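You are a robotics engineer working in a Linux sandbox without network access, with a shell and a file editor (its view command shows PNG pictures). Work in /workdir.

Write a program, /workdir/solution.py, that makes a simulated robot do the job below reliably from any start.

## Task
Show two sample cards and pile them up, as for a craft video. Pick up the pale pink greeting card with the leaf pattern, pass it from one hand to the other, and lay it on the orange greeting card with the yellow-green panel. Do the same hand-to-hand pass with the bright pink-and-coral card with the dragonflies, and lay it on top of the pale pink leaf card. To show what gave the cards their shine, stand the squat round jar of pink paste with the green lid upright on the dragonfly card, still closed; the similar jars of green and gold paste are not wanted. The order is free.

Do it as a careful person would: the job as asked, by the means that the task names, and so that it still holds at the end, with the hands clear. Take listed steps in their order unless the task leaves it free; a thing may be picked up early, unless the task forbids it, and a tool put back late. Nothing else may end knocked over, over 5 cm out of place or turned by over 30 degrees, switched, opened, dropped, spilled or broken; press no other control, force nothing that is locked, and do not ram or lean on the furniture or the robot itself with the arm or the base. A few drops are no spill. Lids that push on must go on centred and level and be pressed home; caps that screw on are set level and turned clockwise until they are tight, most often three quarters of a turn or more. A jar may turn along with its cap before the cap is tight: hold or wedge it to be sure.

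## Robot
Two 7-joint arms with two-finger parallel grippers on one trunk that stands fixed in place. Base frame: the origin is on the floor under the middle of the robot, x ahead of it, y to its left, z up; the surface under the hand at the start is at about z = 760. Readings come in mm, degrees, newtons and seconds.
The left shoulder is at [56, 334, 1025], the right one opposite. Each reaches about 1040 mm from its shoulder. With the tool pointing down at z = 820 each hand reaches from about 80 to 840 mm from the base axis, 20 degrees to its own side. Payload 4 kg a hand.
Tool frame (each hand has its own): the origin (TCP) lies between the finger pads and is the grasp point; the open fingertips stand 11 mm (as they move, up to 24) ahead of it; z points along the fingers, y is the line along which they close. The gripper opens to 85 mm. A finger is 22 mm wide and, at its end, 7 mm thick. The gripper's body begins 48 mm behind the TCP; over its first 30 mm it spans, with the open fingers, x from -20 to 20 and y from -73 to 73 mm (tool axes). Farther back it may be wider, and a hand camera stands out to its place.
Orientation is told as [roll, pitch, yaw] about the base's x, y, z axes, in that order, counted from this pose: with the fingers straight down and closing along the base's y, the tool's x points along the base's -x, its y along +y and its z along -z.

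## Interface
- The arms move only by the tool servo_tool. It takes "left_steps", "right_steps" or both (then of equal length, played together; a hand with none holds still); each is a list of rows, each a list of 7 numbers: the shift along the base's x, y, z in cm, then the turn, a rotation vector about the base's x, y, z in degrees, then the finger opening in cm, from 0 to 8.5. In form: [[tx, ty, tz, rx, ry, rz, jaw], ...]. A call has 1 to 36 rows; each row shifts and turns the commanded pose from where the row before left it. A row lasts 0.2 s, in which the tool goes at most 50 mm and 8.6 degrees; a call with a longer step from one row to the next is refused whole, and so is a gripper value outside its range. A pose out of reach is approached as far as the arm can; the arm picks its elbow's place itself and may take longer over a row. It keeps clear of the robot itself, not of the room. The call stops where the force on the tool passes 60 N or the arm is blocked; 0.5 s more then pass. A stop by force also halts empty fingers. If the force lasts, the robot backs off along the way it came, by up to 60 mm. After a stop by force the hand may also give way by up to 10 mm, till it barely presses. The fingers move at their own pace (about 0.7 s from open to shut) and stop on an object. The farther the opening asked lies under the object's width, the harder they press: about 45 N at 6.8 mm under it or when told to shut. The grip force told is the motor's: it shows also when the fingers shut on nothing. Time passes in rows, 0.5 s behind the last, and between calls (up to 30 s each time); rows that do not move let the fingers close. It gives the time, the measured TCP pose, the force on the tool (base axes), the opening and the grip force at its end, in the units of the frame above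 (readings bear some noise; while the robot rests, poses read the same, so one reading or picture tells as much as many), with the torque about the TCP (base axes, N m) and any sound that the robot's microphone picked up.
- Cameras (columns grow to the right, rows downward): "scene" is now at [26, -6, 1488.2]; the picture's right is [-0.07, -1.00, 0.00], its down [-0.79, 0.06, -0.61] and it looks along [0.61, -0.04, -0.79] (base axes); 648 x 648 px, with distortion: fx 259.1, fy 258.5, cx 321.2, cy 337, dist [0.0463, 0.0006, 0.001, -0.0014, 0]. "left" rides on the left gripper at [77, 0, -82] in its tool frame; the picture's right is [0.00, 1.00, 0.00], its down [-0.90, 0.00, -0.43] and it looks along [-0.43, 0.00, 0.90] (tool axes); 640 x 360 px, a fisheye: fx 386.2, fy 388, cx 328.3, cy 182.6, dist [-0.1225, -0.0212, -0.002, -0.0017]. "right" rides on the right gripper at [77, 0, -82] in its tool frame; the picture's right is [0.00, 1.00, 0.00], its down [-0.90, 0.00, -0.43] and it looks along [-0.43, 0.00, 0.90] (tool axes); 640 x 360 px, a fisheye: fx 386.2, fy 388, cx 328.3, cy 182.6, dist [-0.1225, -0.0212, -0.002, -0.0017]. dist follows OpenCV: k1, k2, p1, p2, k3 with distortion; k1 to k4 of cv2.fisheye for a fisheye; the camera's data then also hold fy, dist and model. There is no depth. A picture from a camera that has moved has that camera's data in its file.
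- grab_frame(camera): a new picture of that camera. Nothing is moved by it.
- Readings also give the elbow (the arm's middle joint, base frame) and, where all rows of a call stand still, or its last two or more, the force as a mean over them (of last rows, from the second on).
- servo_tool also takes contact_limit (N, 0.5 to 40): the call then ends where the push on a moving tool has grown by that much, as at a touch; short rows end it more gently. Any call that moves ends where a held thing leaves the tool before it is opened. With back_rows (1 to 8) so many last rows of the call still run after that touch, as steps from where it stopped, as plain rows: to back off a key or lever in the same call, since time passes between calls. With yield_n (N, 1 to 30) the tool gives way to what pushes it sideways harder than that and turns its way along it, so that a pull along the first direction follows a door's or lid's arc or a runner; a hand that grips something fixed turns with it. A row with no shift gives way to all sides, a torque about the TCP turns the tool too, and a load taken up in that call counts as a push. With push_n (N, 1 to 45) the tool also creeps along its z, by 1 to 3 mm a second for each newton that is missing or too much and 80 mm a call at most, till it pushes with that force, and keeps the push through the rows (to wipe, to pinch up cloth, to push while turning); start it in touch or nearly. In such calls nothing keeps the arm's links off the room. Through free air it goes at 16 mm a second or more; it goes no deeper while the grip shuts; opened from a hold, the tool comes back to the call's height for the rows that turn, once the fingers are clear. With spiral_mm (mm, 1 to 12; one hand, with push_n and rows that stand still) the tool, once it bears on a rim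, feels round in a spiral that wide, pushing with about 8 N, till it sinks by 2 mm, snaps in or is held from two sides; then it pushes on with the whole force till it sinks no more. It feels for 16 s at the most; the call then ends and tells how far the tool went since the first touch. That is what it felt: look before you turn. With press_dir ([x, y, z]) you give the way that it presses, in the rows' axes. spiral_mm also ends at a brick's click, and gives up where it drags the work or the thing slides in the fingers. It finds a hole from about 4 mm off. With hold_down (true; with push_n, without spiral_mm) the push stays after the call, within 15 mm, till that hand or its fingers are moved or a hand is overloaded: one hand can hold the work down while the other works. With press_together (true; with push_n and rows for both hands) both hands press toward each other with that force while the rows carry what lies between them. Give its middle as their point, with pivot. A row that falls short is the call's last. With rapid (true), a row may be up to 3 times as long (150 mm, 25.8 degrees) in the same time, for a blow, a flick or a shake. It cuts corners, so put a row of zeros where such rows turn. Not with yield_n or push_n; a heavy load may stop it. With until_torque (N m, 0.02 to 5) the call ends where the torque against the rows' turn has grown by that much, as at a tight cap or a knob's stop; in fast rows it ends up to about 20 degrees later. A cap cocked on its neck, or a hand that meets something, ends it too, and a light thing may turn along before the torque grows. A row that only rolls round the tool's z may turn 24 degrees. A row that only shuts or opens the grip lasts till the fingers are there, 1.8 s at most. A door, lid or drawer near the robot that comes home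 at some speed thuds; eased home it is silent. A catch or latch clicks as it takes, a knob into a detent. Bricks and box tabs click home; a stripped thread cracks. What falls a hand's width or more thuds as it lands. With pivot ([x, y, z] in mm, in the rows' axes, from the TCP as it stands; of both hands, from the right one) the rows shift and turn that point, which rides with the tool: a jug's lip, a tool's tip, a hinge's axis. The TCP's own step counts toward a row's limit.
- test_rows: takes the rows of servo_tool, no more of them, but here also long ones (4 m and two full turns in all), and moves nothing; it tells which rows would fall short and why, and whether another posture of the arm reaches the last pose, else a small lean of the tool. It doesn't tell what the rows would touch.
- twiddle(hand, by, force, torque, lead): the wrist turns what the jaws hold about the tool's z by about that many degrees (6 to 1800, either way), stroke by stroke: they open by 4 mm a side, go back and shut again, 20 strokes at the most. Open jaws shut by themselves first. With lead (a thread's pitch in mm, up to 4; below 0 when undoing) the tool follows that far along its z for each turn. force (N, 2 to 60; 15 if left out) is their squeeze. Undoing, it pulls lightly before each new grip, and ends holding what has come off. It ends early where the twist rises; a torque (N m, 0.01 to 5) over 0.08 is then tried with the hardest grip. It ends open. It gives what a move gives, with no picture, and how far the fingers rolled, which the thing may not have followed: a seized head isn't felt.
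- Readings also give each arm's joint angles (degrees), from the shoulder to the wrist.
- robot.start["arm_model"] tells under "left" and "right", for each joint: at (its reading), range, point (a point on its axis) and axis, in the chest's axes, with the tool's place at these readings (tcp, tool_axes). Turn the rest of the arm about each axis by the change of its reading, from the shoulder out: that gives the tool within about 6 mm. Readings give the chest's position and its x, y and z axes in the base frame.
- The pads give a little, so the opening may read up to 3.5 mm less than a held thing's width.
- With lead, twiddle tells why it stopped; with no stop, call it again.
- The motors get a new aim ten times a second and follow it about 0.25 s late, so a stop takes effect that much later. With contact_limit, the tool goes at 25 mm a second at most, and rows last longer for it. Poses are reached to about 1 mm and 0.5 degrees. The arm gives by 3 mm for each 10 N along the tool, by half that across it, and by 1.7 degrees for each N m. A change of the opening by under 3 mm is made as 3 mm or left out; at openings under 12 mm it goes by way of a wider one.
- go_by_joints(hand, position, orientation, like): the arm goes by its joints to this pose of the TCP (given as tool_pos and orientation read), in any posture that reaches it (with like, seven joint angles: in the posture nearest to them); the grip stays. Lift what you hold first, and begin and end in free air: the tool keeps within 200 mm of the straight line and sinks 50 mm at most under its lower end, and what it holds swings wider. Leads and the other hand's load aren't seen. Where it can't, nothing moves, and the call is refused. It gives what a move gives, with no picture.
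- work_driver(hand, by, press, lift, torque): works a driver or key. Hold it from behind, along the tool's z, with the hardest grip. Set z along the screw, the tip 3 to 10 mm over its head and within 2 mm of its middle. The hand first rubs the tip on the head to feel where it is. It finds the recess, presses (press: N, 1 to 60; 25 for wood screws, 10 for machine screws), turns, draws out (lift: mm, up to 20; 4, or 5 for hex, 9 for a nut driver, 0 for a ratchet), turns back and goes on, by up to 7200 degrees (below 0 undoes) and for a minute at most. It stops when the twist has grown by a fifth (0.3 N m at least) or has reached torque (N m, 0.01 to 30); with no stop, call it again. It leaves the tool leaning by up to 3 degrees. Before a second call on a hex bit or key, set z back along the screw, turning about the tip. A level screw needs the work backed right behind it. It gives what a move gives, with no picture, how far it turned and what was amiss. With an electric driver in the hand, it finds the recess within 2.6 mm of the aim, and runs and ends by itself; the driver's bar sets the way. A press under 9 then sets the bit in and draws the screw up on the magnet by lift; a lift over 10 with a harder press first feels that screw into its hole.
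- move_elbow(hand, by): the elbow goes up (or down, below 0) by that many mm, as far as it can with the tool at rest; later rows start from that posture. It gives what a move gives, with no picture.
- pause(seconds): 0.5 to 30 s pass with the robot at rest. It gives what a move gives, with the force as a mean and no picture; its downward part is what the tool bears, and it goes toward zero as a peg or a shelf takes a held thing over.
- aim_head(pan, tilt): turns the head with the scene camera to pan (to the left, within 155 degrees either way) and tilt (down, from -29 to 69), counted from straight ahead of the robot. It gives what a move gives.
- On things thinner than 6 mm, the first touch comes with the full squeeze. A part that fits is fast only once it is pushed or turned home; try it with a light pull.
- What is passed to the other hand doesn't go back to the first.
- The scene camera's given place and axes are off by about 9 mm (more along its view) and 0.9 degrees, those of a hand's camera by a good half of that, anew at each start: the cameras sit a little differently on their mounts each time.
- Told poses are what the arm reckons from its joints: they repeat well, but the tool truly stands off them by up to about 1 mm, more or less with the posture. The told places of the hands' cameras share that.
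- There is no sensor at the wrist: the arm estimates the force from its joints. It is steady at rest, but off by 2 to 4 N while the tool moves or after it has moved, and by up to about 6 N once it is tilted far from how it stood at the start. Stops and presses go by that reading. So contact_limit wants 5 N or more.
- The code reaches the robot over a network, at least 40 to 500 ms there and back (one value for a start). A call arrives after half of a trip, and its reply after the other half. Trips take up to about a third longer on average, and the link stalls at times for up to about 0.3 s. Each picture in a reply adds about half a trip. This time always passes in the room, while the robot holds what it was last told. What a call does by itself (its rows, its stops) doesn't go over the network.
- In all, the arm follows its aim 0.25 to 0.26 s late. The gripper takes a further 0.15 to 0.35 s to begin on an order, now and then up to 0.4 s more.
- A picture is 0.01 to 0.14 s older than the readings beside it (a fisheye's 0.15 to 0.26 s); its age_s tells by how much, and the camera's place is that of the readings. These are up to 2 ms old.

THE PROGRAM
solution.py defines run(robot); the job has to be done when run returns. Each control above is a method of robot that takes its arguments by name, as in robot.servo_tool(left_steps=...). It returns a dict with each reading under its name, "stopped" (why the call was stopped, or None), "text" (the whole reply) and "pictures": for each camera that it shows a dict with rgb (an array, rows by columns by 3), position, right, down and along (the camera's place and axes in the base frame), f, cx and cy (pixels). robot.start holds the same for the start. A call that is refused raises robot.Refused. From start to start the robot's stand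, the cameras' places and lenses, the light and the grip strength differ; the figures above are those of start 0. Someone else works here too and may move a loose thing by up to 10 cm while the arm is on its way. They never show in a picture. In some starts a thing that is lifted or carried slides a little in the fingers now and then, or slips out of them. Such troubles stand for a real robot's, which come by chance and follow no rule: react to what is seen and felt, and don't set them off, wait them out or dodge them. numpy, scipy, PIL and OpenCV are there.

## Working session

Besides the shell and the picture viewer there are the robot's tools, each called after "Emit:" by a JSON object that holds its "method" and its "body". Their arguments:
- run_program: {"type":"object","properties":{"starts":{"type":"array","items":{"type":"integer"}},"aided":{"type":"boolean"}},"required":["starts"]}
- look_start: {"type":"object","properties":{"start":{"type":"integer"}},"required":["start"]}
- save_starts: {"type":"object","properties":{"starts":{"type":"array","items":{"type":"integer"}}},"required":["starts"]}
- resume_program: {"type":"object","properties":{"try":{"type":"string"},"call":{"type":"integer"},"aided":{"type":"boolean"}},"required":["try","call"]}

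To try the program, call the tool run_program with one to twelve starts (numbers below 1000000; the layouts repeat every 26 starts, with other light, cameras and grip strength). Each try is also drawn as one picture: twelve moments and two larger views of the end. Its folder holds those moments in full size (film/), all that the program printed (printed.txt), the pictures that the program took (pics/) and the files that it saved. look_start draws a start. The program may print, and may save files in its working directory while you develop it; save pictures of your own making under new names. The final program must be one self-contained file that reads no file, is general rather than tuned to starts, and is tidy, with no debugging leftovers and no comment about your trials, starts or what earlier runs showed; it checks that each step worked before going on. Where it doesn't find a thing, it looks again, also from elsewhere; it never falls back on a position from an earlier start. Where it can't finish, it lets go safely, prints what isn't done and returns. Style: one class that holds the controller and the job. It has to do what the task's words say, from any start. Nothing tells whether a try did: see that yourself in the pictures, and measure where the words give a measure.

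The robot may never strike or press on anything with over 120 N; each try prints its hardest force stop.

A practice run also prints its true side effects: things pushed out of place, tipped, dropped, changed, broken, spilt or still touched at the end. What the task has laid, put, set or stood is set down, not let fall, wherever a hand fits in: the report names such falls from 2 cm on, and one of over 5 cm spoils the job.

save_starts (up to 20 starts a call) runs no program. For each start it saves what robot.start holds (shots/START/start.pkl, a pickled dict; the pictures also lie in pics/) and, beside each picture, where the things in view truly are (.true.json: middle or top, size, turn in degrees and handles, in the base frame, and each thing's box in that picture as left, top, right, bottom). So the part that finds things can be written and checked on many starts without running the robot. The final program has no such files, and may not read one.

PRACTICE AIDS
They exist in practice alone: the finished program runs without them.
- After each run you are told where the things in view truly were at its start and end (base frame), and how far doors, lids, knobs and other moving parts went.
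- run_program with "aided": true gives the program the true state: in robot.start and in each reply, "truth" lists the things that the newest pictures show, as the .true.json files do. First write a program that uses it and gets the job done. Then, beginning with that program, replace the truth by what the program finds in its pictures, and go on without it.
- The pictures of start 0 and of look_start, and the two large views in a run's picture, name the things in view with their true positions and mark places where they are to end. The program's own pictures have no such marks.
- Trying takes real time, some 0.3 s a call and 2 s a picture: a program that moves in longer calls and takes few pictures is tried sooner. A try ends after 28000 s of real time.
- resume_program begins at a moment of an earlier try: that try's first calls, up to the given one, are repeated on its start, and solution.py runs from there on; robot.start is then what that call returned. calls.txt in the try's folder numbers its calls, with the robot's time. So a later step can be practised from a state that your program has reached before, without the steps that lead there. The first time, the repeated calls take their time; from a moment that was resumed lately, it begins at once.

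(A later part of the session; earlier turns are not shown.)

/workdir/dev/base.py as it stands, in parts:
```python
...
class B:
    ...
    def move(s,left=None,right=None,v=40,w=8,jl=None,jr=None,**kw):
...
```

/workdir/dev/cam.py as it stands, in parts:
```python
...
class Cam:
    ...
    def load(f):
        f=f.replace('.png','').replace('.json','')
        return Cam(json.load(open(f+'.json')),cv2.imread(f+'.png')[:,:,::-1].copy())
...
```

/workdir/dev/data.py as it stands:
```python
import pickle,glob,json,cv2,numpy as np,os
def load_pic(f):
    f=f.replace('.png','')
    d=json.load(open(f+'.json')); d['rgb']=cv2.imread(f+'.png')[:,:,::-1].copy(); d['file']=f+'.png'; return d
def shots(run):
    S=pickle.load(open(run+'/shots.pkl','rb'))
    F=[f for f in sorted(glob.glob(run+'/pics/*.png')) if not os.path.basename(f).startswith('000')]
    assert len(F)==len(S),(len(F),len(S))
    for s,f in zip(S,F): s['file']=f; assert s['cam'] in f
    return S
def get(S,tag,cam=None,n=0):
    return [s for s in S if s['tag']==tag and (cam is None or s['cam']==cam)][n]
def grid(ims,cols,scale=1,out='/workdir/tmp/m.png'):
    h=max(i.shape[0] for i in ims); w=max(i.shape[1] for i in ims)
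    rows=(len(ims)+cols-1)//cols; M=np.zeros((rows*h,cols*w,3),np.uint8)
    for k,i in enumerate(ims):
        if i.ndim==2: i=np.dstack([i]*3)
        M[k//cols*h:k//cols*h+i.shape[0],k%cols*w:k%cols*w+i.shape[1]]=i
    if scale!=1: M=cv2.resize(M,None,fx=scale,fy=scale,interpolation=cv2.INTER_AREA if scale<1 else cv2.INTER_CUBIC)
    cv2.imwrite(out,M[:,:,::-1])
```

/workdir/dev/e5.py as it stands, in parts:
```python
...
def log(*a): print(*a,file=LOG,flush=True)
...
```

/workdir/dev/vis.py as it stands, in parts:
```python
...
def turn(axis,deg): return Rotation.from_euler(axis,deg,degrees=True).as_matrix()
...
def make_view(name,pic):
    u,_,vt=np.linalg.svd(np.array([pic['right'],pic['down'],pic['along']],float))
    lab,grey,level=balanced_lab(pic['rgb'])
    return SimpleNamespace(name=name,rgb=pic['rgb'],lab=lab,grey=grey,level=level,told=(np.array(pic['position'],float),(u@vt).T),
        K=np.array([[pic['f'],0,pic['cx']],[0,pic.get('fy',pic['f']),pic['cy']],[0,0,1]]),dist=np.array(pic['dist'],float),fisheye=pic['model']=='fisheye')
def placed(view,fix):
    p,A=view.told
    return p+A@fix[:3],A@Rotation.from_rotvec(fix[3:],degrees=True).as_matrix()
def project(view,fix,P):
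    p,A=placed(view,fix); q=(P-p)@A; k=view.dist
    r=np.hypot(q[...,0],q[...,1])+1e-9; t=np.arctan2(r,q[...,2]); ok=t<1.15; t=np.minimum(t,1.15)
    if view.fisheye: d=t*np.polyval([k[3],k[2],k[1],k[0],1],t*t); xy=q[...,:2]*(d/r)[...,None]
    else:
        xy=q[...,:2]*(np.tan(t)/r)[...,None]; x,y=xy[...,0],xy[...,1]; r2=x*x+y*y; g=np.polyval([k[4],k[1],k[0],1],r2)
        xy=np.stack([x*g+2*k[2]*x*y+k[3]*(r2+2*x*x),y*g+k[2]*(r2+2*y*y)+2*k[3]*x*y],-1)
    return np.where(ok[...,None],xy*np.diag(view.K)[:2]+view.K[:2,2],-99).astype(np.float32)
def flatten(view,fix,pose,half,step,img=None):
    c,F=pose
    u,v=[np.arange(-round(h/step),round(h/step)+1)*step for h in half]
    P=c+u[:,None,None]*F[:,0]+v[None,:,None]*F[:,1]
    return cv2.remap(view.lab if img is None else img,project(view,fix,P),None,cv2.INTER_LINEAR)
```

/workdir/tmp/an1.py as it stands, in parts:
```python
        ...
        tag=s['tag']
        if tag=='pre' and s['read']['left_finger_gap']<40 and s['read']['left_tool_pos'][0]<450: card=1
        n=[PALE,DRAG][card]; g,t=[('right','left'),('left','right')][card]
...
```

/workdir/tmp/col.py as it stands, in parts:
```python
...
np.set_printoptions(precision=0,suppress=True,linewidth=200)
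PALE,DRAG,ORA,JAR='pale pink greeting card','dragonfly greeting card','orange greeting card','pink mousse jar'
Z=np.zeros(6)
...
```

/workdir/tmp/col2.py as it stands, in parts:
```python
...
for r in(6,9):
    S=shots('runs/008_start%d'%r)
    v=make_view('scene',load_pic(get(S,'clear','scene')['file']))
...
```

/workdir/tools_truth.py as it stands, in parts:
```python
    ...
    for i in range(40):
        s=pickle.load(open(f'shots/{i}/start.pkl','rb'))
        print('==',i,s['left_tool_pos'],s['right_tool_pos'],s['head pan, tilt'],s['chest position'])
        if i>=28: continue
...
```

View /workdir/tmp/m.png

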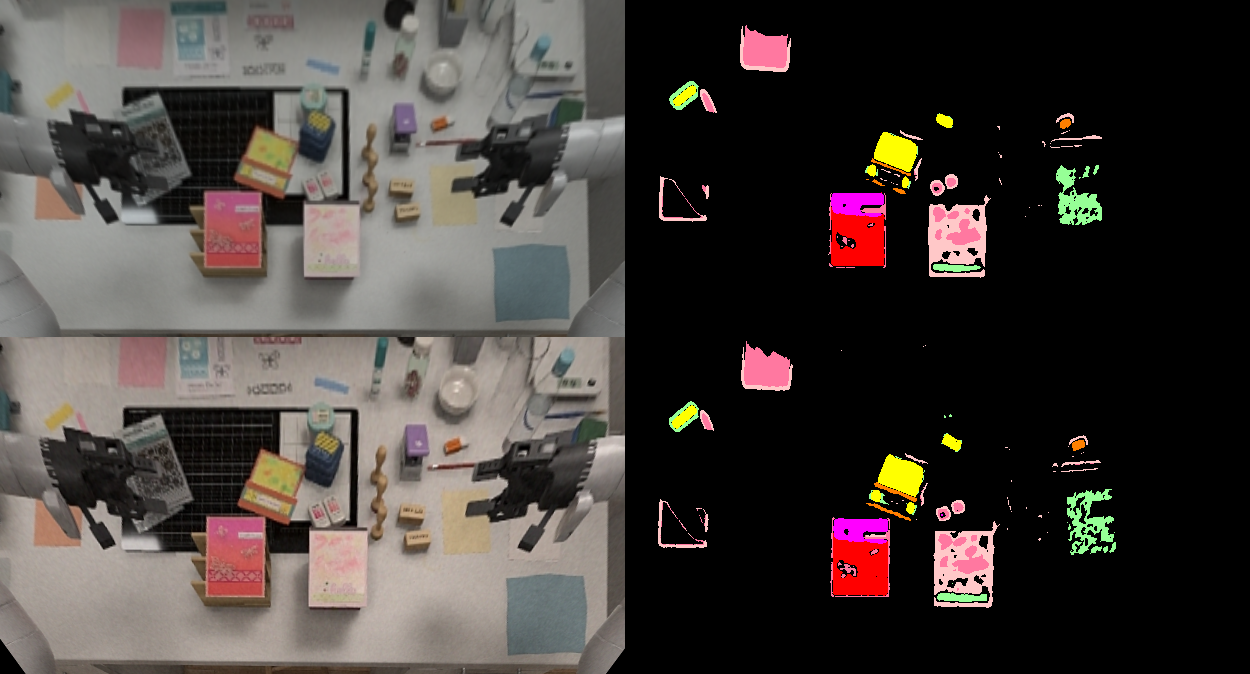

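```bash
cd /workdir && cat > tmp/col3.py <<'E'
import sys; sys.path.insert(0,'dev')
from data import *
from vis import *
Z=np.zeros(6)
PALE,DRAG,ORA,JAR='pale pink greeting card','dragonfly greeting card','orange greeting card','pink mousse jar'
ims=[]
def pc(x): return str(np.percentile(x,[10,50,90],axis=0).T.round().astype(int).tolist()).replace(' ','')
for r in range(5,13):
    S=shots('runs/008_start%d'%r); o=str(r)
    for tag,cam in[('clear','scene'),('jobs','left'),('jshut','left')]:
        s=get(S,tag,cam); v=make_view(cam,load_pic(s['file'])); t=s['known'][JAR]
        pose=(np.array([*t['centre'][:2],806.]),turn('z',180))
        lab=flatten(v,Z,pose,(60,60),.6); m=(lab[...,1]<-6)&(lab[...,2]<8)&(lab[...,0]>35)
        o+=f' {tag}{m.sum()}'+pc(lab[m])
        if r<7: ims.append(flatten(v,Z,pose,(90,90),.6,v.rgb))
    print(o)
    if r<7:
        s=get(S,'cal1','left'); v=make_view(cam,load_pic(s['file'])); t=s['known'][ORA]; pose=(np.array(t['centre'])+[0,0,1],turn('z',t['yaw']+270))
        ims.append(flatten(v,Z,pose,(90,90),.6,v.rgb))
        lab=flatten(v,Z,pose,(90,90),.6); m=(lab[...,1]>12)&(lab[...,0]>25); print('  orange',pc(lab[m]))
grid(ims,4)
E
python3 tmp/col3.py
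```

```text
5 clear6682[[48,64,66],[-9,-8,-6],[0,1,4]] jobs5390[[53,58,63],[-11,-11,-8],[-2,-1,0]] jshut3009[[43,57,64],[-11,-10,-7],[-2,-1,-1]]
  orange [[41,43,50],[15,26,29],[14,23,26]]
6 clear2948[[59,64,67],[-8,-7,-6],[0,1,4]] jobs5751[[51,56,61],[-12,-11,-8],[-2,-1,0]] jshut3537[[41,55,61],[-12,-10,-8],[-2,-1,0]]
  orange [[39,44,49],[15,26,30],[15,23,26]]
7 clear7291[[46,64,66],[-10,-8,-7],[-1,0,3]] jobs5522[[51,57,61],[-11,-11,-8],[-1,-1,0]] jshut3771[[40,54,61],[-11,-9,-7],[-2,-1,0]]
8 clear6745[[46,64,68],[-9,-8,-6],[-1,0,4]] jobs5479[[53,58,65],[-12,-11,-8],[-2,-1,0]] jshut3354[[45,61,68],[-12,-10,-8],[-2,-1,0]]
9 clear6992[[45,63,66],[-10,-8,-6],[-2,0,3]] jobs5709[[52,57,62],[-12,-11,-8],[-2,-1,0]] jshut3862[[42,56,62],[-12,-10,-7],[-2,-1,0]]
10 clear6374[[48,63,66],[-10,-8,-6],[-1,0,4]] jobs6000[[53,58,63],[-11,-11,-8],[-2,-1,0]] jshut4192[[44,58,65],[-12,-10,-8],[-2,-1,0]]
11 clear5913[[53,64,66],[-10,-9,-7],[-1,0,3]] jobs5773[[52,57,61],[-12,-11,-8],[-1,-1,0]] jshut3289[[42,55,60],[-12,-10,-8],[-2,-1,0]]
12 clear7151[[47,63,67],[-10,-8,-6],[-1,0,4]] jobs5749[[52,57,61],[-11,-11,-8],[-2,-1,0]] jshut3817[[42,55,60],[-11,-10,-7],[-2,-1,-1]]
```

View /workdir/tmp/m.png

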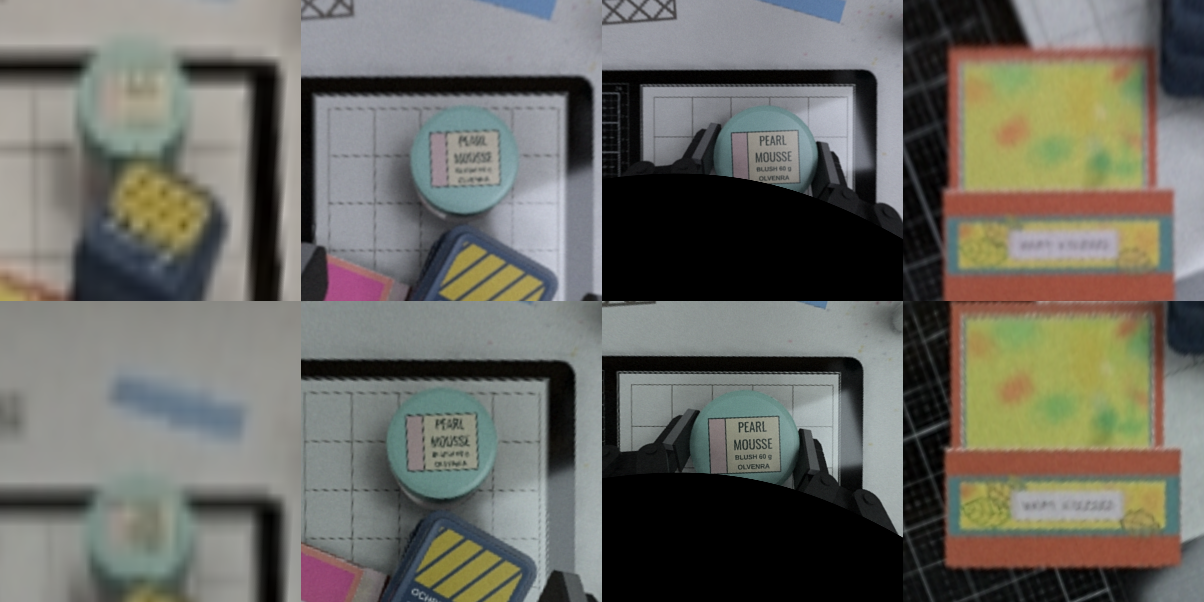

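```bash
cd /workdir && cat >> dev/vis.py <<'E'
def hit(view,fix,pixels,pose):
    p,A=placed(view,fix)
    px=np.asarray(pixels,float).reshape(-1,1,2)
    xy=(cv2.fisheye.undistortPoints(px,view.K,view.dist[:4]) if view.fisheye else cv2.undistortPoints(px,view.K,view.dist)).reshape(-1,2)
    d=np.column_stack([xy,np.ones(len(xy))])@A.T; n=pose[1][:,2]
    return p+d*((pose[0]-p)@n/(d@n))[:,None]
def thing(name,size,colours): return SimpleNamespace(name=name,size=np.array(size,float),colours=colours,round=size[0]==size[1])
def things():
    return (thing('pale',(169,129),[((58,3,-3),(100,10,16)),((52,10,-3),(100,26,14)),((55,-12,7),(100,-1,26))]),
      thing('drag',(181,133),[((40,28,-18),(75,70,4)),((38,26,4),(75,70,27))]),
      thing('ora',(157,127),[((50,-30,24),(90,12,70)),((33,15,17),(65,36,45))]),
      thing('jar',(67,67),[((40,-24,-5),(85,-6,6))]))
def stencil(th,yaw,step,grow):
    n=int((np.hypot(*th.size)/2+20)/step); u,v=np.mgrid[-n:n+1,-n:n+1]*step
    c,s=np.cos(np.radians(yaw)),np.sin(np.radians(yaw))
    if th.round: d=np.hypot(u,v)-th.size[0]/2
    else: d=np.maximum(abs(c*u+s*v)-th.size[0]/2,abs(c*v-s*u)-th.size[1]/2)
    return np.clip((grow-d)/step+.5,0,1).astype(np.float32)
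def spot(view,fix,th,centre,half,heights,step,yaws=range(-90,90,10)):
    masks=np.dstack([cv2.inRange(view.lab,lo,hi)/np.float32(255) for lo,hi in th.colours])
    kernels=[]
    for yaw in([0] if th.round else yaws):
        inner=stencil(th,yaw,step,0); rim=stencil(th,yaw,step,12)-inner
        if th.round: inner=inner-stencil(th,yaw,step,-10)
        kernels.append((yaw,inner/inner.sum()-rim/rim.sum()))
    best=(-1,None); side=int(th.size[0]/step)
    for z in heights:
        c=np.array([centre[0],centre[1],z]); flat=np.atleast_3d(flatten(view,fix,(c,np.eye(3)),half,step,masks))
        mixed=np.clip(np.atleast_3d(cv2.blur(flat,(side,side))).min(2)/0.025,0,1); any_=flat.max(2)
        for yaw,k in kernels:
            sc=cv2.filter2D(any_,-1,k,borderType=cv2.BORDER_CONSTANT)*mixed
            i=np.unravel_index(sc.argmax(),sc.shape)
            if sc[i]>best[0]: best=(float(sc[i]),(c+[*((np.array(i)-np.array(sc.shape)//2)*step),0],turn('z',yaw)))
    return best
def yaw_of(F): return np.degrees(np.arctan2(F[1,0],F[0,0]))
E
cat > tmp/t1.py <<'E'
import sys,time; sys.path.insert(0,'dev')
from data import *
from vis import *
Z=np.zeros(6)
N=['pale pink greeting card','dragonfly greeting card','orange greeting card','pink mousse jar']
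TH=things()
def err(p,t,dz=1): return '%4.0f %4.0f %4.0f %3.0f'%(*(p[0]-t['centre']-[0,0,dz]),(yaw_of(p[1])-t['yaw']-90+90)%180-90)
for r in range(5,13):
    S=shots('runs/008_start%d'%r)
    for tag in('clear','first'):
        s=get(S,tag,'scene'); v=make_view('scene',load_pic(s['file'])); o=f'{r:2d} {tag}'; t0=time.time()
        for n,th in zip(N,TH):
            sc,p=spot(v,Z,th,(680,0),(420,700),range(760,920,20),4)
            o+=f' | {sc:.2f} '+err(p,s['known'][n],22 if th.round else 1)
        print(o,'%.1fs'%(time.time()-t0))
    o='    hand'
    for n,th,tag,cam in zip(N,TH,['cal2','cal2','cal1','jobs'],['right','left','left','left']):
        s=get(S,tag,cam); v=make_view(cam,load_pic(s['file'])); t=s['known'][n]
        sc,p=spot(v,Z,th,t['centre'],(170,170),t['centre'][2]+np.arange(-45,60,8),2,range(-30,30,3))
        o+=f' | {sc:.2f} '+err(p,t,22 if th.round else 1)
    print(o)
E
python3 tmp/t1.py
```

```text
 5 clear | 0.77   10   12   22   0 | 0.82   29   12   -8   0 | 0.67   33   10   -8   1 | 0.73   11   11   14  -2 2.2s
 5 first | 0.76   10   12   22   0 | 0.82   29   12   -8   0 | 0.65   33   10   -8   1 | 0.73   11   11   14  -2 2.2s
    hand | 0.73   -4    2    2   0 | 0.81   -6  -10  -14   0 | 0.68  -10    4   -6   0 | 0.88   -4   -8   -3  -2
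 6 clear | 0.74  -28    6    2   0 | 0.85    7   14  -48   0 | 0.63  -33    4   -8   1 | 0.60  -43    5   -6  -2 2.3s
 6 first | 0.75  -28    6    2   0 | 0.86    7   14  -48   0 | 0.63  -33    4   -8   1 | 0.59  -19    5  -26  -2 2.2s
    hand | 0.73    2    4   10   0 | 0.79    2    6   -6   0 | 0.69    2   -4   10   0 | 0.90    6    6   -3  -2
 7 clear | 0.75  -26   10   42   0 | 0.82    5    6   -8   0 | 0.66    5    0   -8   1 | 0.79  -13    5   14  -2 2.1s
 7 first | 0.75  -26   10   42   0 | 0.82    5    6   -8   0 | 0.66    5    0   -8   1 | 0.77  -13    5   14  -2 2.3s
    hand | 0.73    6   -2   10   0 | 0.81    2    0  -14   0 | 0.68   -4   -8    2   0 | 0.91    8    0   -3  -2
 8 clear | 0.77  -22   12   42   0 | 0.84    9   12   -8   0 | 0.67    9   10   -8   1 | 0.69   -9   11   14  -2 2.2s
 8 first | 0.75  -22   12   42   0 | 0.84    9   12   -8   0 | 0.66    9   10   -8   1 | 0.69   -9   11   14  -2 2.2s
    hand | 0.73    2    6   10   0 | 0.81   -6    0  -14   0 | 0.67   -4    2    2   0 | 0.89    2    0  -11  -2
 9 clear | 0.73  -40   -6   42   0 | 0.86   -1   -2   -8   0 | 0.67   -1   -8   -8   1 | 0.72  -51  -11   34  -2 2.3s
 9 first | 0.74  -40   -6   42   0 | 0.85   -1   -2   -8   0 | 0.67   -1   -8   -8   1 | 0.73  -27  -11   14  -2 2.3s
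    hand | 0.76    2    0   10   0 | 0.79    2    6  -14   0 | 0.68    4   -6    2   0 | 0.89    8    4   -3  -2
10 clear | 0.74   -6    2    2   0 | 0.84   25    2  -48   0 | 0.65  -11    0   -8   1 | 0.70   -9    5   -6  -2 2.3s
10 first | 0.73   -6    2    2   0 | 0.84   25    2  -48   0 | 0.65  -11    0   -8   1 | 0.74   -9    5   -6  -2 2.3s
    hand | 0.72   -2   -4   10   0 | 0.80    4    0   -6   0 | 0.68   -4   -4   10   0 | 0.90    4    0    5  -2
11 clear | 0.75  -18    4    2   0 | 0.86    1    8  -28   0 | 0.64  -19    2   -8   1 | 0.76  -49    7   14  -2 2.3s
11 first | 0.76  -18    4    2   0 | 0.86    1    8  -28   0 | 0.65  -23    6   -8   1 | 0.78  -25    7   -6  -2 2.3s
    hand | 0.75   -6    2   -6   0 | 0.79   -4    4   -6   0 | 0.70    0   -2    2   0 | 0.89    2    4   -3  -2
12 clear | 0.77   -4   14   22   0 | 0.82   23   18   -8   0 | 0.67   23   16   -8   1 | 0.72    1   17   14  -2 2.2s
12 first | 0.77   -4   14   22   0 | 0.82   23   18   -8   0 | 0.67   23   16   -8   1 | 0.72    1   17   14  -2 2.2s
    hand | 0.75    2    0   18   0 | 0.76    4    2   -6   0 | 0.69    0   -4    2   0 | 0.89    8    2   -3  -2
```

```bash
cd /workdir && cat >> dev/vis.py <<'E'
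PATCH=15
def shifted(pose,du=0,dv=0,deg=0):
    c,F=pose; return c+F@[du,dv,0],F@turn('z',deg)
def learn(view,fix,card):
    half=np.floor(card.size/2-3)
    img=cv2.GaussianBlur(flatten(view,fix,card.pose,half,1),(0,0),0.8)
    inner=np.zeros(img.shape[:2],np.uint8); inner[PATCH:-PATCH,PATCH:-PATCH]=1
    grey=cv2.GaussianBlur(img[...,0]-img[...,1],(0,0),1.5)
    spots=cv2.goodFeaturesToTrack(grey,20,0.002,19,mask=inner,blockSize=15).reshape(-1,2)[:,::-1].astype(int)
    card.marks=spots-half
    card.patches=[img[i-PATCH:i+PATCH+1,j-PATCH:j+PATCH+1].copy() for i,j in spots]
    card.img=img
def likeness(view,fix,card,pose,reach,step):
    half=np.floor(card.size/2)+reach
    img=cv2.GaussianBlur(flatten(view,fix,pose,half,1),(0,0),0.8); r=reach+PATCH; maps=[]
    for (i,j),patch in zip((card.marks+half).astype(int),card.patches):
        maps.append(cv2.matchTemplate(np.ascontiguousarray(img[i-r:i+r+1:step,j-r:j+r+1:step]),np.ascontiguousarray(patch[::step,::step]),cv2.TM_CCOEFF_NORMED))
    return np.nan_to_num(np.array(maps))
def peak(m):
    i,j=np.unravel_index(m.argmax(),m.shape)
    if not(0<i<m.shape[0]-1 and 0<j<m.shape[1]-1): return 0,0,0
    sub=lambda a,b,c:(a-c)/(2*(a-2*b+c)-1e-9)
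    return i+sub(*m[i-1:i+2,j])-m.shape[0]//2,j+sub(*m[i,j-1:j+2])-m.shape[1]//2,m[i,j]
def match(view,fix,card,pose,reach=30,swing=8,slack=2.0):
    best=(-1,None)
    for deg in np.arange(-swing,swing+1,4):
        p=shifted(pose,deg=deg); votes=(np.clip(likeness(view,fix,card,p,reach,2),0,1)**3).mean(0)
        du,dv,sc=peak(cv2.GaussianBlur(votes,(0,0),0.8))
        if sc>best[0]: best=(sc,shifted(p,2*du,2*dv))
    pose=best[1]
    for it in range(2):
        found=np.array([peak(m) for m in likeness(view,fix,card,pose,7,1)])
        ok=found[:,2]>0.6; at=card.marks+found[:,:2]
        if ok.sum()<4: return None
        pixels=project(view,fix,pose[0]+at@pose[1][:,:2].T)
        gap=lambda x:card.marks@turn('z',x[2])[:2,:2].T+x[:2]-at
        x=least_squares(lambda x:gap(x)[ok].ravel(),np.zeros(3),loss='cauchy',f_scale=slack/2).x
        e=np.linalg.norm(gap(x),axis=1); ok&=e<slack
        pose=shifted(pose,*x)
    if ok.sum()<4: return None
    return SimpleNamespace(pose=pose,ok=ok,pixels=pixels,vote=best[0],ncc=found[ok,2].mean(),rms=np.sqrt((e[ok]**2).mean()))
def outline(view,fix,card):
    best=(-1,None); r=14
    for deg in np.arange(-3,3.1,.5):
        p=shifted(card.pose,deg=deg); img=flatten(view,fix,p,np.round(card.size/2)+r+2,.5); total=0; move=[]
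        for axis,half in enumerate(card.size/2):
            slope=np.moveaxis(np.gradient(img,axis=axis),axis,0)[:,70:-70]
            n=slope.shape[1]//4*4
            strength=np.sqrt(np.linalg.norm(slope[:,:n].reshape(len(slope),4,-1,3).mean(2),axis=2)).mean(1)
            x=(np.arange(len(slope))-len(slope)//2)*.5; d=np.arange(-r,r,.25)
            both=np.interp(d-half,x,strength)*np.interp(d+half,x,strength)
            total+=np.log(both.max()); move.append(d[both.argmax()])
        if best[1] is None or total>best[0]: best=(total,shifted(p,*move))
    return best[1]
def calibrate(views,cards,fixes,slack):
    seen=[(k,v,m) for k,c in enumerate(cards) for v in views for m in[match(v,fixes[v.name],c,c.pose,40,4,slack)] if m is not None and m.ok.sum()>=6]
    def spread(x):
        fx={'left':x[:6],'right':x[6:12]}; out=[x[:12]/np.tile([6,6,6,.6,.6,.6],2)*0.5]
        for k,c in enumerate(cards):
            plane=(np.array([0,0,x[12+k]]),np.eye(3)); mine=[(v,m) for j,v,m in seen if j==k]
            P=np.array([hit(v,fx[v.name],m.pixels,plane)[:,:2] for v,m in mine]); ok=np.array([m.ok for v,m in mine])
            mean=(P*ok[...,None]).sum(0)/np.maximum(ok.sum(0),1)[:,None]
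            out.append((P-mean)[ok].ravel())
        return np.concatenate(out)
    x0=np.r_[fixes['left'],fixes['right'],[c.pose[0][2] for c in cards]]
    r=least_squares(spread,x0,loss='soft_l1',f_scale=.7,diff_step=None,x_scale=np.r_[np.tile([1,1,1,.2,.2,.2],2),np.ones(len(cards))])
    return {'left':r.x[:6],'right':r.x[6:12]},r.x[12:],np.sqrt(np.mean(r.fun**2)),seen
E
cat > tmp/t2.py <<'E'
import sys,time; sys.path.insert(0,'dev')
from data import *
from vis import *
np.set_printoptions(precision=1,suppress=True,linewidth=200)
Z=np.zeros(6)
N=['pale pink greeting card','dragonfly greeting card','orange greeting card','pink mousse jar']
def err(p,t,dz=1): return '%5.1f %5.1f %5.1f %4.1f'%(*(p[0]-t['centre']-[0,0,dz]),(yaw_of(p[1])-t['yaw']-90+90)%180-90)
def survey(r,verbose=True):
    S=shots(r); t0=time.time()
    V={(c,k):make_view(c,load_pic(get(S,'cal%d'%k,c)['file'])) for c in('left','right') for k in range(5)}
    cards=things()[:3]; K=S[0]['known']; ref=[V['right',2],V['left',2],V['left',1]]; fixes={'left':Z,'right':Z}
    for c,n,v in zip(cards,N,ref):
        c.pose=spot(v,Z,c,K[n]['centre'],(170,170),K[n]['centre'][2]+np.arange(-45,60,8),2,range(-30,30,3))[1]
    for it,slack in enumerate([5,2]):
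        for c,v in zip(cards,ref): learn(v,fixes[v.name],c)
        pix=[project(v,fixes[v.name],c.pose[0]) for c,v in zip(cards,ref)]
        fixes,zs,rms,seen=calibrate(list(V.values()),cards,fixes,slack)
        for c,v,z,px in zip(cards,ref,zs,pix):
            c.pose=(hit(v,fixes[v.name],px,(np.array([0,0,z]),np.eye(3)))[0],c.pose[1]); c.pose=outline(v,fixes[v.name],c)
        if verbose: print(r[-7:],'rms %.2f'%rms,[sum(k==j for k,v,m in seen) for j in range(3)],' | '.join(err(c.pose,K[n]) for c,n in zip(cards,N)),fixes['left'],fixes['right'] if it else '','%.1fs'%(time.time()-t0))
    for c,v in zip(cards,ref): learn(v,fixes[v.name],c)
    return S,cards,fixes
if __name__=='__main__':
    for r in range(5,13): 
        out=survey('runs/008_start%d'%r); pickle.dump(out[1:],open('tmp/cal%d.pkl'%r,'wb'))
E
python3 tmp/t2.py
```

```text
_start5 rms 0.54 [8, 7, 7]   1.8   0.1  -0.6  0.0 |   1.5   1.4  -0.1  0.0 |  -1.1   2.6  -0.3  0.0 [-7.4 -6.7 -3.3 -0.7 -0.5  0.1]  5.5s
_start5 rms 0.52 [8, 8, 7]   1.8   0.2  -0.8  0.0 |   1.5   1.4  -0.1  0.0 |  -1.2   2.6  -0.2  0.0 [-7.4 -6.8 -3.2 -0.7 -0.5  0.1] [ 2.2 -5.9  2.6  0.  -0.1  0.5] 8.9s
_start6 rms 0.60 [8, 8, 7]  10.9   0.4   0.2  0.0 |   0.7   0.8   1.5  0.0 |  -0.6  -0.1  -0.2  0.0 [ 4.6  1.6  0.7 -0.5  0.4  0. ]  5.5s
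_start6 rms 0.47 [8, 8, 7]  10.9   0.4   0.2  0.0 |   0.7   0.7   1.2  0.0 |  -0.6  -0.1  -0.1  0.0 [ 4.7  1.5  0.7 -0.5  0.4  0. ] [-0.2 -0.5  3.9  0.   0.9  0. ] 8.6s
_start7 rms 0.57 [8, 8, 7]  10.5   0.5   0.7  0.0 |  -0.0   0.8   1.5  0.0 |  -1.7   1.5  -0.2  0.0 [ 0.3  5.9 -2.7 -0.1  0.1 -0.6]  5.5s
_start7 rms 0.59 [8, 8, 8]  10.5   0.3   0.6  0.0 |  -0.0   0.8   1.4  0.0 |  -1.8   1.5  -0.1  0.0 [ 0.3  5.8 -2.7 -0.1  0.1 -0.6] [ 0.6  2.   2.4 -0.3 -0.3  0.3] 8.6s
_start8 rms 0.64 [8, 8, 7]  10.4  -0.7   0.2  0.0 |   0.8   1.6   0.2  0.0 |  -1.1   1.3  -1.1  0.0 [-1.9 -1.  -2.8 -0.1  0.3 -0. ]  5.6s
_start8 rms 0.56 [8, 8, 7]  10.4  -0.6   0.1  0.0 |   0.9   1.5   0.0  0.0 |  -1.3   1.2  -1.1  0.0 [-1.8 -1.2 -2.6 -0.1  0.3 -0. ] [ 6.6 -1.7 11.7 -0.3  0.1  0.4] 8.9s
_start9 rms 0.63 [8, 8, 8]  10.4   0.2   0.1  0.0 |   0.9   1.3   0.5  0.0 |  -0.7   1.1  -0.7  0.0 [ 2.   4.5  0.1 -0.2  0.6 -0.2]  5.5s
_start9 rms 0.49 [8, 8, 7]  10.4   0.2   0.0  0.0 |   0.9   1.3   0.6  0.0 |  -0.4   1.0  -1.1  0.0 [ 2.1  4.6  0.1 -0.2  0.6 -0.2] [ 0.4 -0.5  8.  -0.3  0.2  0.6] 8.5s
start10 rms 0.79 [8, 7, 8]  -0.2  -0.3   3.2  0.0 |  -0.3   0.4   2.8  0.0 |  -1.8   1.2   1.8  0.5 [ 1.3  5.9  3.3 -0.2 -0.   0.2]  5.4s
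start10 rms 0.70 [8, 8, 7]   0.1  -0.3   3.1  0.0 |  -0.3   0.5   3.2  0.0 |  -1.8   1.4   1.8  0.5 [ 1.1  6.1  3.3 -0.1 -0.   0.2] [-1.2 -0.4  6.6  0.4 -0.1 -0.2] 8.5s
start11 rms 0.55 [8, 8, 7]   0.1   0.1   0.7  0.0 |  -0.8   1.5   0.9  0.0 |  -2.1   1.6  -0.6  0.0 [ 3.  -1.9 -0.2 -0.5  0.  -0.5]  5.3s
start11 rms 0.49 [8, 8, 7]   0.1   0.1   0.5  0.0 |  -0.9   1.5   0.5  0.0 |  -2.1   1.6  -0.7  0.0 [ 3.  -2.1 -0.1 -0.6  0.  -0.5] [ -0.   -1.6 -10.4   0.3   0.6   0.4] 8.3s
start12 rms 0.50 [7, 8, 7]  11.2   0.1   0.6  0.0 |   0.7   0.8   0.8 -0.5 |  -1.0   0.2  -0.3  0.0 [ 2.7  4.8  2.  -0.3 -0.2  0.5]  5.4s
start12 rms 0.47 [8, 8, 7]  11.3   0.2  -0.3  0.0 |   0.8   0.7   0.4 -0.5 |  -1.6   0.6  -0.2  0.0 [ 3.1  4.   2.7 -0.4 -0.2  0.5] [-0.4 -0.6 16.6  0.5  0.3 -0.1] 8.6s
```

```bash
cd /workdir && python3 - <<'E'
s=open('tmp/t2.py').read()
s=s.replace("c.pose=outline(v,fixes[v.name],c)","y=yaw_of(c.pose[1]); c.pose=spot(v,fixes[v.name],c,c.pose[0],(140,140),[z],1,y+np.arange(-3,3.1,1))[1]")
s=s.replace("if verbose:","if verbose and it:")
open('tmp/t2.py','w').write(s)
E
python3 tmp/t2.py
cat > tmp/t3.py <<'E'
import sys,time; sys.path.insert(0,'dev')
from data import *
from vis import *
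N=['pale pink greeting card','dragonfly greeting card','orange greeting card','pink mousse jar']
R0=np.diag([-1.,1,-1]); rng=np.random.default_rng(0)
def unit(v): return v/np.linalg.norm(v)
res={}
for r in range(5,13):
    S=shots('runs/008_start%d'%r); cards,fixes=pickle.load(open('tmp/cal%d.pkl'%r,'rb'))
    for k,(g,t) in enumerate([('right','left'),('left','right')]):
        for tag,cam,h,j in[('H',t,g,k),('passed',g,t,k),('over',g,t,k),('near',g,t,k),('down',g,t,k),('laid',g,None,k),('over',g,None,[2,0][k])]:
            s=get(S,tag,cam); T=s['known'][N[j]]; v=make_view(cam,load_pic(s['file']))
            if h:
                p=np.array(s['read'][h+'_tool_pos']); R=Rotation.from_euler('xyz',s['read'][h+'_orientation'],degrees=True).as_matrix()@R0
                n=R[:,1]*np.sign(R[2,1]); a=np.radians(T['yaw']+180); w=np.array([np.cos(a),np.sin(a),0]); w[2]=-(w@n)/n[2]; w=unit(w); F=np.column_stack([np.cross(w,n),w,n])
                c=np.array(T['centre']); c=c-n*((c-p)@n)+n*1.2
            else: F=turn('z',T['yaw']+90); c=np.array(T['centre'])+[0,0,1.2]
            t0=time.time(); m=match(v,fixes[cam],cards[j],shifted((c,F),*rng.uniform(-25,25,2),rng.uniform(-10,10)),40,12)
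            key=f'{k} {tag} {j}'
            if m is None: res.setdefault(key,[]).append('      none       '); continue
            d=F.T@(m.pose[0]-c); res.setdefault(key,[]).append('%4.1f %4.1f %4.1f n%2d'%(d[0],d[1],yaw_of(F.T@m.pose[1]),m.ok.sum()))
for k,v in res.items(): print('%-11s'%k,'|'.join(v))
print(time.time()-t0)
E
python3 tmp/t3.py
```

```text
_start5 rms 0.51 [8, 8, 7]   1.8   0.2  -0.7  0.0 |  -3.0  -2.1  -0.2  0.0 |  -0.6   1.3  -0.2  0.0 [-7.4 -6.8 -3.2 -0.7 -0.5  0.1] [ 2.1 -5.9  2.6  0.  -0.1  0.5] 7.6s
_start6 rms 0.49 [8, 8, 7]  -0.6  -0.6   0.2  0.0 |  -3.3  -3.3   1.3  0.0 |  -1.1  -0.3  -0.0  0.0 [ 4.7  1.5  0.7 -0.5  0.4  0. ] [-0.3 -0.6  3.8  0.   0.9  0. ] 7.6s
_start7 rms 0.55 [8, 8, 7]  -0.4   0.0   0.7  0.0 |  -4.0  -3.2   1.3  0.0 |  -2.1   1.2  -0.2  0.0 [ 0.4  5.8 -2.7 -0.1  0.1 -0.6] [ 0.7  1.9  2.5 -0.3 -0.3  0.3] 7.7s
_start8 rms 0.57 [8, 8, 7]  -0.1  -1.1   0.1  0.0 |  -3.9  -2.0   0.1  0.0 |  -0.9   0.6  -1.1  0.0 [-1.8 -1.1 -2.6 -0.1  0.3 -0. ] [ 6.4 -1.8 11.7 -0.4  0.1  0.4] 8.0s
_start9 rms 0.50 [8, 8, 7]  -0.1  -0.3  -0.0  0.0 |  -3.6  -2.2   0.5  0.0 |  -0.1   0.7  -1.1  0.0 [ 2.1  4.6  0.2 -0.2  0.6 -0.2] [ 0.3 -0.6  8.1 -0.3  0.2  0.6] 8.1s
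start10 rms 0.73 [8, 8, 7]  -0.5  -1.4   3.2  0.0 |  -5.0  -3.4   3.6  0.0 |  -1.9   1.0   1.8  1.0 [ 1.1  6.2  3.2 -0.1 -0.   0.2] [-1.1 -0.3  6.5  0.4 -0.1 -0.2] 7.5s
start11 rms 0.46 [8, 8, 7]  -0.4  -0.9   0.6  0.0 |  -3.9  -2.0   0.5  0.0 |  -2.2   1.3  -0.6  1.0 [ 3.1 -2.  -0.2 -0.6  0.  -0.5] [ -0.   -1.7 -10.3   0.2   0.6   0.4] 7.5s
start12 rms 0.46 [8, 8, 7]   0.8  -0.8  -0.3  0.0 |  -2.7  -3.8   0.4  0.0 |  -1.7  -0.6  -0.1  0.0 [ 3.1  4.   2.7 -0.4 -0.2  0.5] [-0.4 -0.6 16.7  0.5  0.3 -0.1] 8.0s
0 H 0       -1.2  2.3  0.2 n15|-0.4  0.0  0.0 n15|-1.1  1.6  0.7 n16|-1.0  1.5  0.4 n 7|-0.2 -0.1  0.0 n17|-0.3  0.1  0.8 n13|-0.8  2.8  0.7 n14| 0.5  1.3 -0.2 n15
0 passed 0  -0.2 -1.0 -0.2 n15|-0.9 -0.9 -0.5 n16|-0.5  0.4  0.1 n14|-0.8 -2.2 -0.5 n16| 1.2  0.5 -0.4 n15|-0.6 -3.7  0.3 n12|-0.3  0.3  0.2 n15| 0.6 -1.3 -0.5 n14
0 over 0     1.0  0.2  0.3 n12|-0.9 -0.8  0.3 n12|-0.7  0.4  0.5 n12|-0.5 -1.0  0.3 n12| 0.3 -1.5  0.0 n12| 3.0 -1.4  0.1 n11|-0.9 -0.3 -0.2 n12| 0.9  0.9  0.4 n12
0 near 0     0.9 -0.9  0.4 n16|-0.1 -0.9  0.0 n17| 0.1 -0.4  0.4 n16| 0.6 -2.0  0.3 n17| 0.8 -0.4  0.3 n17|-0.9 -2.0  0.7 n14|-0.0 -0.3  0.6 n16| 0.4 -1.4 -0.2 n17
0 down 0     1.3  0.1  0.4 n16|-1.0 -0.8  0.1 n16|-0.6 -0.6  0.5 n16|-0.3 -1.4  0.4 n17| 0.7 -0.8  0.0 n16| 0.3 -0.4  0.6 n14|-0.0 -0.7  0.4 n15| 0.6 -1.0 -0.1 n16
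0 laid 0     1.6 -0.1 -0.6 n18|-0.8 -0.9 -0.6 n20| 0.2  0.3 -0.7 n19| 0.0 -1.4 -0.3 n20| 0.9 -1.0 -1.2 n20| 0.6 -0.8 -0.6 n16|-0.2 -1.4 -0.3 n18| 0.2 -1.6 -1.2 n19
0 over 2     1.7 -0.6 -1.6 n 5|      none       |-0.9 -0.2 -1.9 n 8|-0.1 -1.2 -2.6 n 4| 0.0 -0.6 -1.7 n 6| 2.6 -3.4 -0.5 n 5|-1.8  0.4 -0.3 n 6| 1.3  0.1 -2.8 n 5
1 H 1       -3.2 -3.4  0.6 n10|-4.3 -2.7  0.1 n 9|-3.8 -3.6  0.4 n 7|-3.0 -2.7  0.6 n13|-3.4 -3.7  0.3 n13|-3.3 -4.7  1.7 n13|-2.5 -1.6  0.4 n 8|-3.0 -2.5  0.9 n15
1 passed 1  -4.0 -2.4 -0.4 n 9|-4.0 -1.6 -0.4 n 9|-5.3 -1.6 -0.1 n10|-4.4 -2.1 -0.2 n 9|-2.8 -4.0 -0.4 n11|-6.4 -2.0 -0.1 n12|-4.9  1.7 -0.2 n 8|-3.7 -2.5 -0.4 n15
1 over 1    -5.0 -1.9 -0.1 n 9|-4.2 -3.4 -0.1 n 8|-7.0 -3.2  0.0 n 8|-4.4 -2.1  0.1 n11|-2.7 -2.0 -0.5 n 8|-6.3 -4.5 -0.2 n10|-4.5 -1.7 -0.2 n 7|-4.8 -3.6 -0.3 n10
1 near 1    -5.1 -2.6 -0.3 n 9|-3.1 -3.9 -0.2 n 9|-5.1 -3.9 -0.1 n 9|-5.3 -2.4  0.5 n13|-2.8 -1.6  0.2 n10|-4.2 -4.5 -0.2 n11|-3.7 -2.0 -0.2 n 8|-4.8 -3.8  0.0 n13
1 down 1    -3.9 -1.8 -0.3 n11|-3.2 -4.0 -0.1 n 9|-5.4 -4.4  0.1 n11|-5.1 -1.8  0.5 n13|-2.8 -2.4  0.0 n12|-4.7 -4.1 -0.2 n12|-3.5 -1.7 -0.3 n 9|-3.8 -3.3 -0.4 n15
1 laid 1    -3.2 -2.9  0.1 n12|-2.4 -3.6 -0.4 n12|-3.5 -4.5  0.1 n10|-4.0 -1.9 -0.3 n14|-3.4 -2.5  0.3 n13|-3.8 -5.4  0.2 n13|-3.6 -3.0 -0.2 n10|-3.1 -3.8 -0.5 n15
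1 over 0          none       |      none       |      none       |      none       |      none       |      none       |      none       |      none       
0.168198823928833
```

```bash
cd /workdir && cat >> dev/vis.py <<'E'
def lid(view,fix,jar,centre,D=67,H=13):
    mask=cv2.inRange(view.lab,(25,-30,-8),(95,-5,7))
    mask=cv2.morphologyEx(mask,cv2.MORPH_OPEN,np.ones((3,3),np.uint8))
    level=lambda z:(np.array([0,0,z]),np.eye(3))
    px=np.vstack([c[:,0] for c in cv2.findContours(mask,cv2.RETR_EXTERNAL,cv2.CHAIN_APPROX_NONE)[0]])
    px=px[(px.min(1)>2)&(px[:,0]<mask.shape[1]-3)&(px[:,1]<mask.shape[0]-3)]
    def off(c,px):
        a,b=hit(view,fix,px,level(c[2]))[:,:2]-c[:2],hit(view,fix,px,level(c[2]-H))[:,:2]-c[:2]
        t=np.clip(-(a*(b-a)).sum(1)/(((b-a)**2).sum(1)+1e-9),0,1)
        return np.linalg.norm(a+t[:,None]*(b-a),axis=1)-D/2
    for band in(6,2.5):
        near=px[abs(off(centre,px))<band]
        centre=least_squares(off,centre,args=(near,),loss='cauchy',f_scale=band/5).x
    e=off(centre,px); good=px[abs(e)<1]
    d=hit(view,fix,good,level(centre[2]))-centre
    return centre,len(set((np.degrees(np.arctan2(d[:,1],d[:,0]))//10).tolist()))/36
E
cat > tmp/t4.py <<'E'
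import sys,time; sys.path.insert(0,'dev')
from data import *
from vis import *
np.set_printoptions(precision=1,suppress=True,linewidth=200)
JAR='pink mousse jar'; jar=things()[3]
def pc(x): return str(np.percentile(x,[10,50,90],axis=0).T.round().astype(int).tolist()).replace(' ','')
for r in range(5,13):
    S=shots('runs/008_start%d'%r); cards,fixes=pickle.load(open('tmp/cal%d.pkl'%r,'rb')); o=str(r)
    for tag in('jobs','jpre','jin','jshut','jover','end'):
        s=get(S,tag,'left'); v=make_view('left',load_pic(s['file'])); c=np.array(s['known'][JAR]['centre'])+[0,0,22]
        sc,p=spot(v,fixes['left'],jar,c,(110,110),c[2]+np.arange(-27,30,6),2)
        q,cover=lid(v,fixes['left'],jar,p[0]); o+='|%.2f %4.1f %4.1f %4.1f %.2f'%(sc,*(q-c),cover)
    print(o)
    s=get(S,'jobs','left'); v=make_view('left',load_pic(s['file'])); c=np.array(s['known'][JAR]['centre'])+[0,0,22]
    lab=flatten(v,fixes['left'],(c,np.eye(3)),(22,22),.5).reshape(-1,3); m=lab[:,1]>3; o='    stripe %.2f '%m.mean()+pc(lab[m])
    s=get(S,'cal2','left'); v=make_view('left',load_pic(s['file'])); c=np.array(s['known']['dragonfly greeting card']['centre'])+[0,0,2]
    lab=flatten(v,fixes['left'],(c+[0,-65,0],np.eye(3)),(80,.6),.5).reshape(-1,3); o+=' border '+pc(lab)
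    for tag,cam in(('near','right'),('clear','scene')):
        s=get(S,tag,cam); v=make_view(cam,load_pic(s['file'])); c=np.array(s['known'][JAR]['centre'])+[-87,-9,20]
        lab=flatten(v,fixes.get(cam,np.zeros(6)),(c,np.eye(3)),(45,45),1).reshape(-1,3); m=(lab[:,2]<-4)&(lab[:,0]<45); o+=' pads %.2f '%m.mean()+pc(lab[m])
    print(o)
P=[pickle.load(open(f'shots/{i}/start.pkl','rb')) for i in range(40)]
for k in('left_tool_pos','right_tool_pos','left_orientation','right_orientation','left_joint angles','right_joint angles','chest position','left_finger_gap'):
    a=np.array([p[k] for p in P]); print(k,a.min(0),a.max(0))
E
python3 tmp/t4.py
```

```text
5|0.90  3.5 -0.4 -7.2 0.97|0.88  1.0 -0.3 -3.2 1.00|0.62  0.8 -0.7 -3.3 0.69|0.57  1.6 -0.8 -4.9 0.67|0.56  1.3 -0.4 -5.6 0.58|0.86 10.9 -5.8 -22.2 0.86
    stripe 0.13 [[55,58,59],[4,6,7],[1,2,2]] border [[61,63,66],[6,9,13],[3,5,7]] pads 0.53 [[15,24,33],[0,0,1],[-15,-11,-7]] pads 0.60 [[12,18,33],[-1,0,1],[-12,-8,-6]]
6|0.90  3.1 -0.3 -6.5 0.92|0.90  0.7  0.1 -3.8 1.00|0.65  0.0  0.0 -3.8 0.72|0.60  1.4 -0.2 -4.5 0.61|0.54  1.1 -0.6 -5.8 0.61|0.89 10.0 -5.0 -18.9 0.83
    stripe 0.14 [[53,56,57],[4,7,7],[2,2,3]] border [[59,62,65],[10,15,20],[6,9,12]] pads 0.52 [[16,24,33],[0,0,1],[-14,-11,-7]] pads 0.10 [[24,31,38],[-1,0,0],[-12,-8,-5]]
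7|0.87  3.0  0.2 -6.8 0.86|0.88 -0.8  0.3 -5.4 1.00|0.72 -0.9 -0.5 -3.0 0.78|0.65  1.1 -0.1 -7.6 0.72|0.64 -0.0 -0.4 -5.4 0.69|0.88  8.6 -7.4 -19.8 0.78
    stripe 0.13 [[54,56,57],[4,6,7],[2,2,2]] border [[61,63,66],[11,15,19],[6,9,12]] pads 0.53 [[15,24,33],[0,0,1],[-15,-11,-7]] pads 0.54 [[13,22,34],[0,0,1],[-13,-9,-6]]
8|0.90  2.2  0.1 -7.1 0.92|0.90 -0.6  0.1 -2.9 1.00|0.64 -0.1  0.4 -3.2 0.72|0.62  0.2 -0.0 -3.7 0.69|0.62 -0.5  0.0 -4.0 0.67|0.86 10.0 -5.1 -21.4 0.94
    stripe 0.14 [[56,59,61],[4,6,7],[1,2,3]] border [[56,61,66],[8,11,15],[4,7,9]] pads 0.51 [[16,24,34],[0,0,1],[-15,-11,-7]] pads 0.52 [[14,22,35],[-1,0,1],[-13,-10,-7]]
9|0.90  2.3  0.3 -6.7 0.92|0.91  0.1  0.5 -3.2 1.00|0.69 -0.1  0.3 -3.0 0.78|0.65  0.5  0.2 -3.8 0.67|0.64 -0.1  0.2 -5.0 0.64|0.86  9.3 -5.3 -20.0 0.83
    stripe 0.13 [[54,58,59],[4,6,7],[2,2,3]] border [[60,63,66],[7,11,15],[4,7,9]] pads 0.51 [[16,25,34],[0,0,1],[-15,-11,-7]] pads 0.43 [[16,23,34],[-1,0,1],[-13,-10,-6]]
10|0.89  0.1 -0.2 -4.6 0.92|0.89 -1.8 -0.0 -1.1 1.00|0.65 -2.2  0.1  0.1 0.72|0.65 -1.5  0.4 -1.9 0.64|0.62 -1.9 -0.1 -1.7 0.67|0.90  2.7 -0.4 -5.5 0.81
    stripe 0.14 [[55,58,59],[5,6,7],[1,2,3]] border [[55,58,60],[18,20,22],[11,13,14]] pads 0.55 [[14,23,32],[0,0,1],[-15,-11,-7]] pads 0.37 [[16,25,35],[-1,0,1],[-13,-10,-6]]
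11|0.90  2.1  1.8 -4.1 0.86|0.91 -0.0  2.0 -3.5 1.00|0.62 -0.4 -0.2 -1.7 0.69|0.58 -0.0  0.2 -3.7 0.64|0.54  0.4  1.0 -4.2 0.61|0.88  8.5 -4.9 -17.2 0.81
    stripe 0.14 [[54,57,58],[5,7,7],[2,3,3]] border [[58,61,65],[8,12,16],[4,7,10]] pads 0.52 [[16,24,34],[-1,0,1],[-14,-11,-7]] pads 0.24 [[17,28,35],[-1,0,1],[-13,-11,-6]]
12|0.89  3.6 -0.4 -7.7 0.83|0.89  1.0 -0.4 -5.0 1.00|0.68  0.4 -0.1 -4.6 0.78|0.64  2.3 -0.2 -8.9 0.67|0.64  1.3 -0.9 -6.2 0.67|0.88 11.2 -6.2 -22.1 0.83
    stripe 0.13 [[54,57,58],[4,6,7],[1,2,3]] border [[58,60,63],[9,13,17],[5,8,11]] pads 0.51 [[16,24,34],[0,0,1],[-15,-11,-7]] pads 0.58 [[14,20,33],[0,0,1],[-13,-10,-7]]
left_tool_pos [415.2 110.5 998.8] [ 522.4  304.  1104.4]
right_tool_pos [ 409.1 -291.4  999.5] [ 530.4  -98.1 1106.7]
left_orientation [-0.2 -0.2 -0.1] [0.  0.1 0.2]
right_orientation [-0.1 -0.2 -0.2] [0.2 0.1 0.2]
left_joint angles [-46.  -47.  -79.2  76.9   4.3  69.4 125.6] [139.6  38.3  83.7  93.2  46.8  94.2 162.3]
right_joint angles [-43.5  15.7 -85.6  72.5   8.1  75.2 134. ] [ 14.5  39.1 -23.8  91.3  38.9  88.9 146.2]
chest position [  -0.2   -0.2 1024.5] [   0.2    0.2 1025. ]
left_finger_gap 85.0 85.3
```

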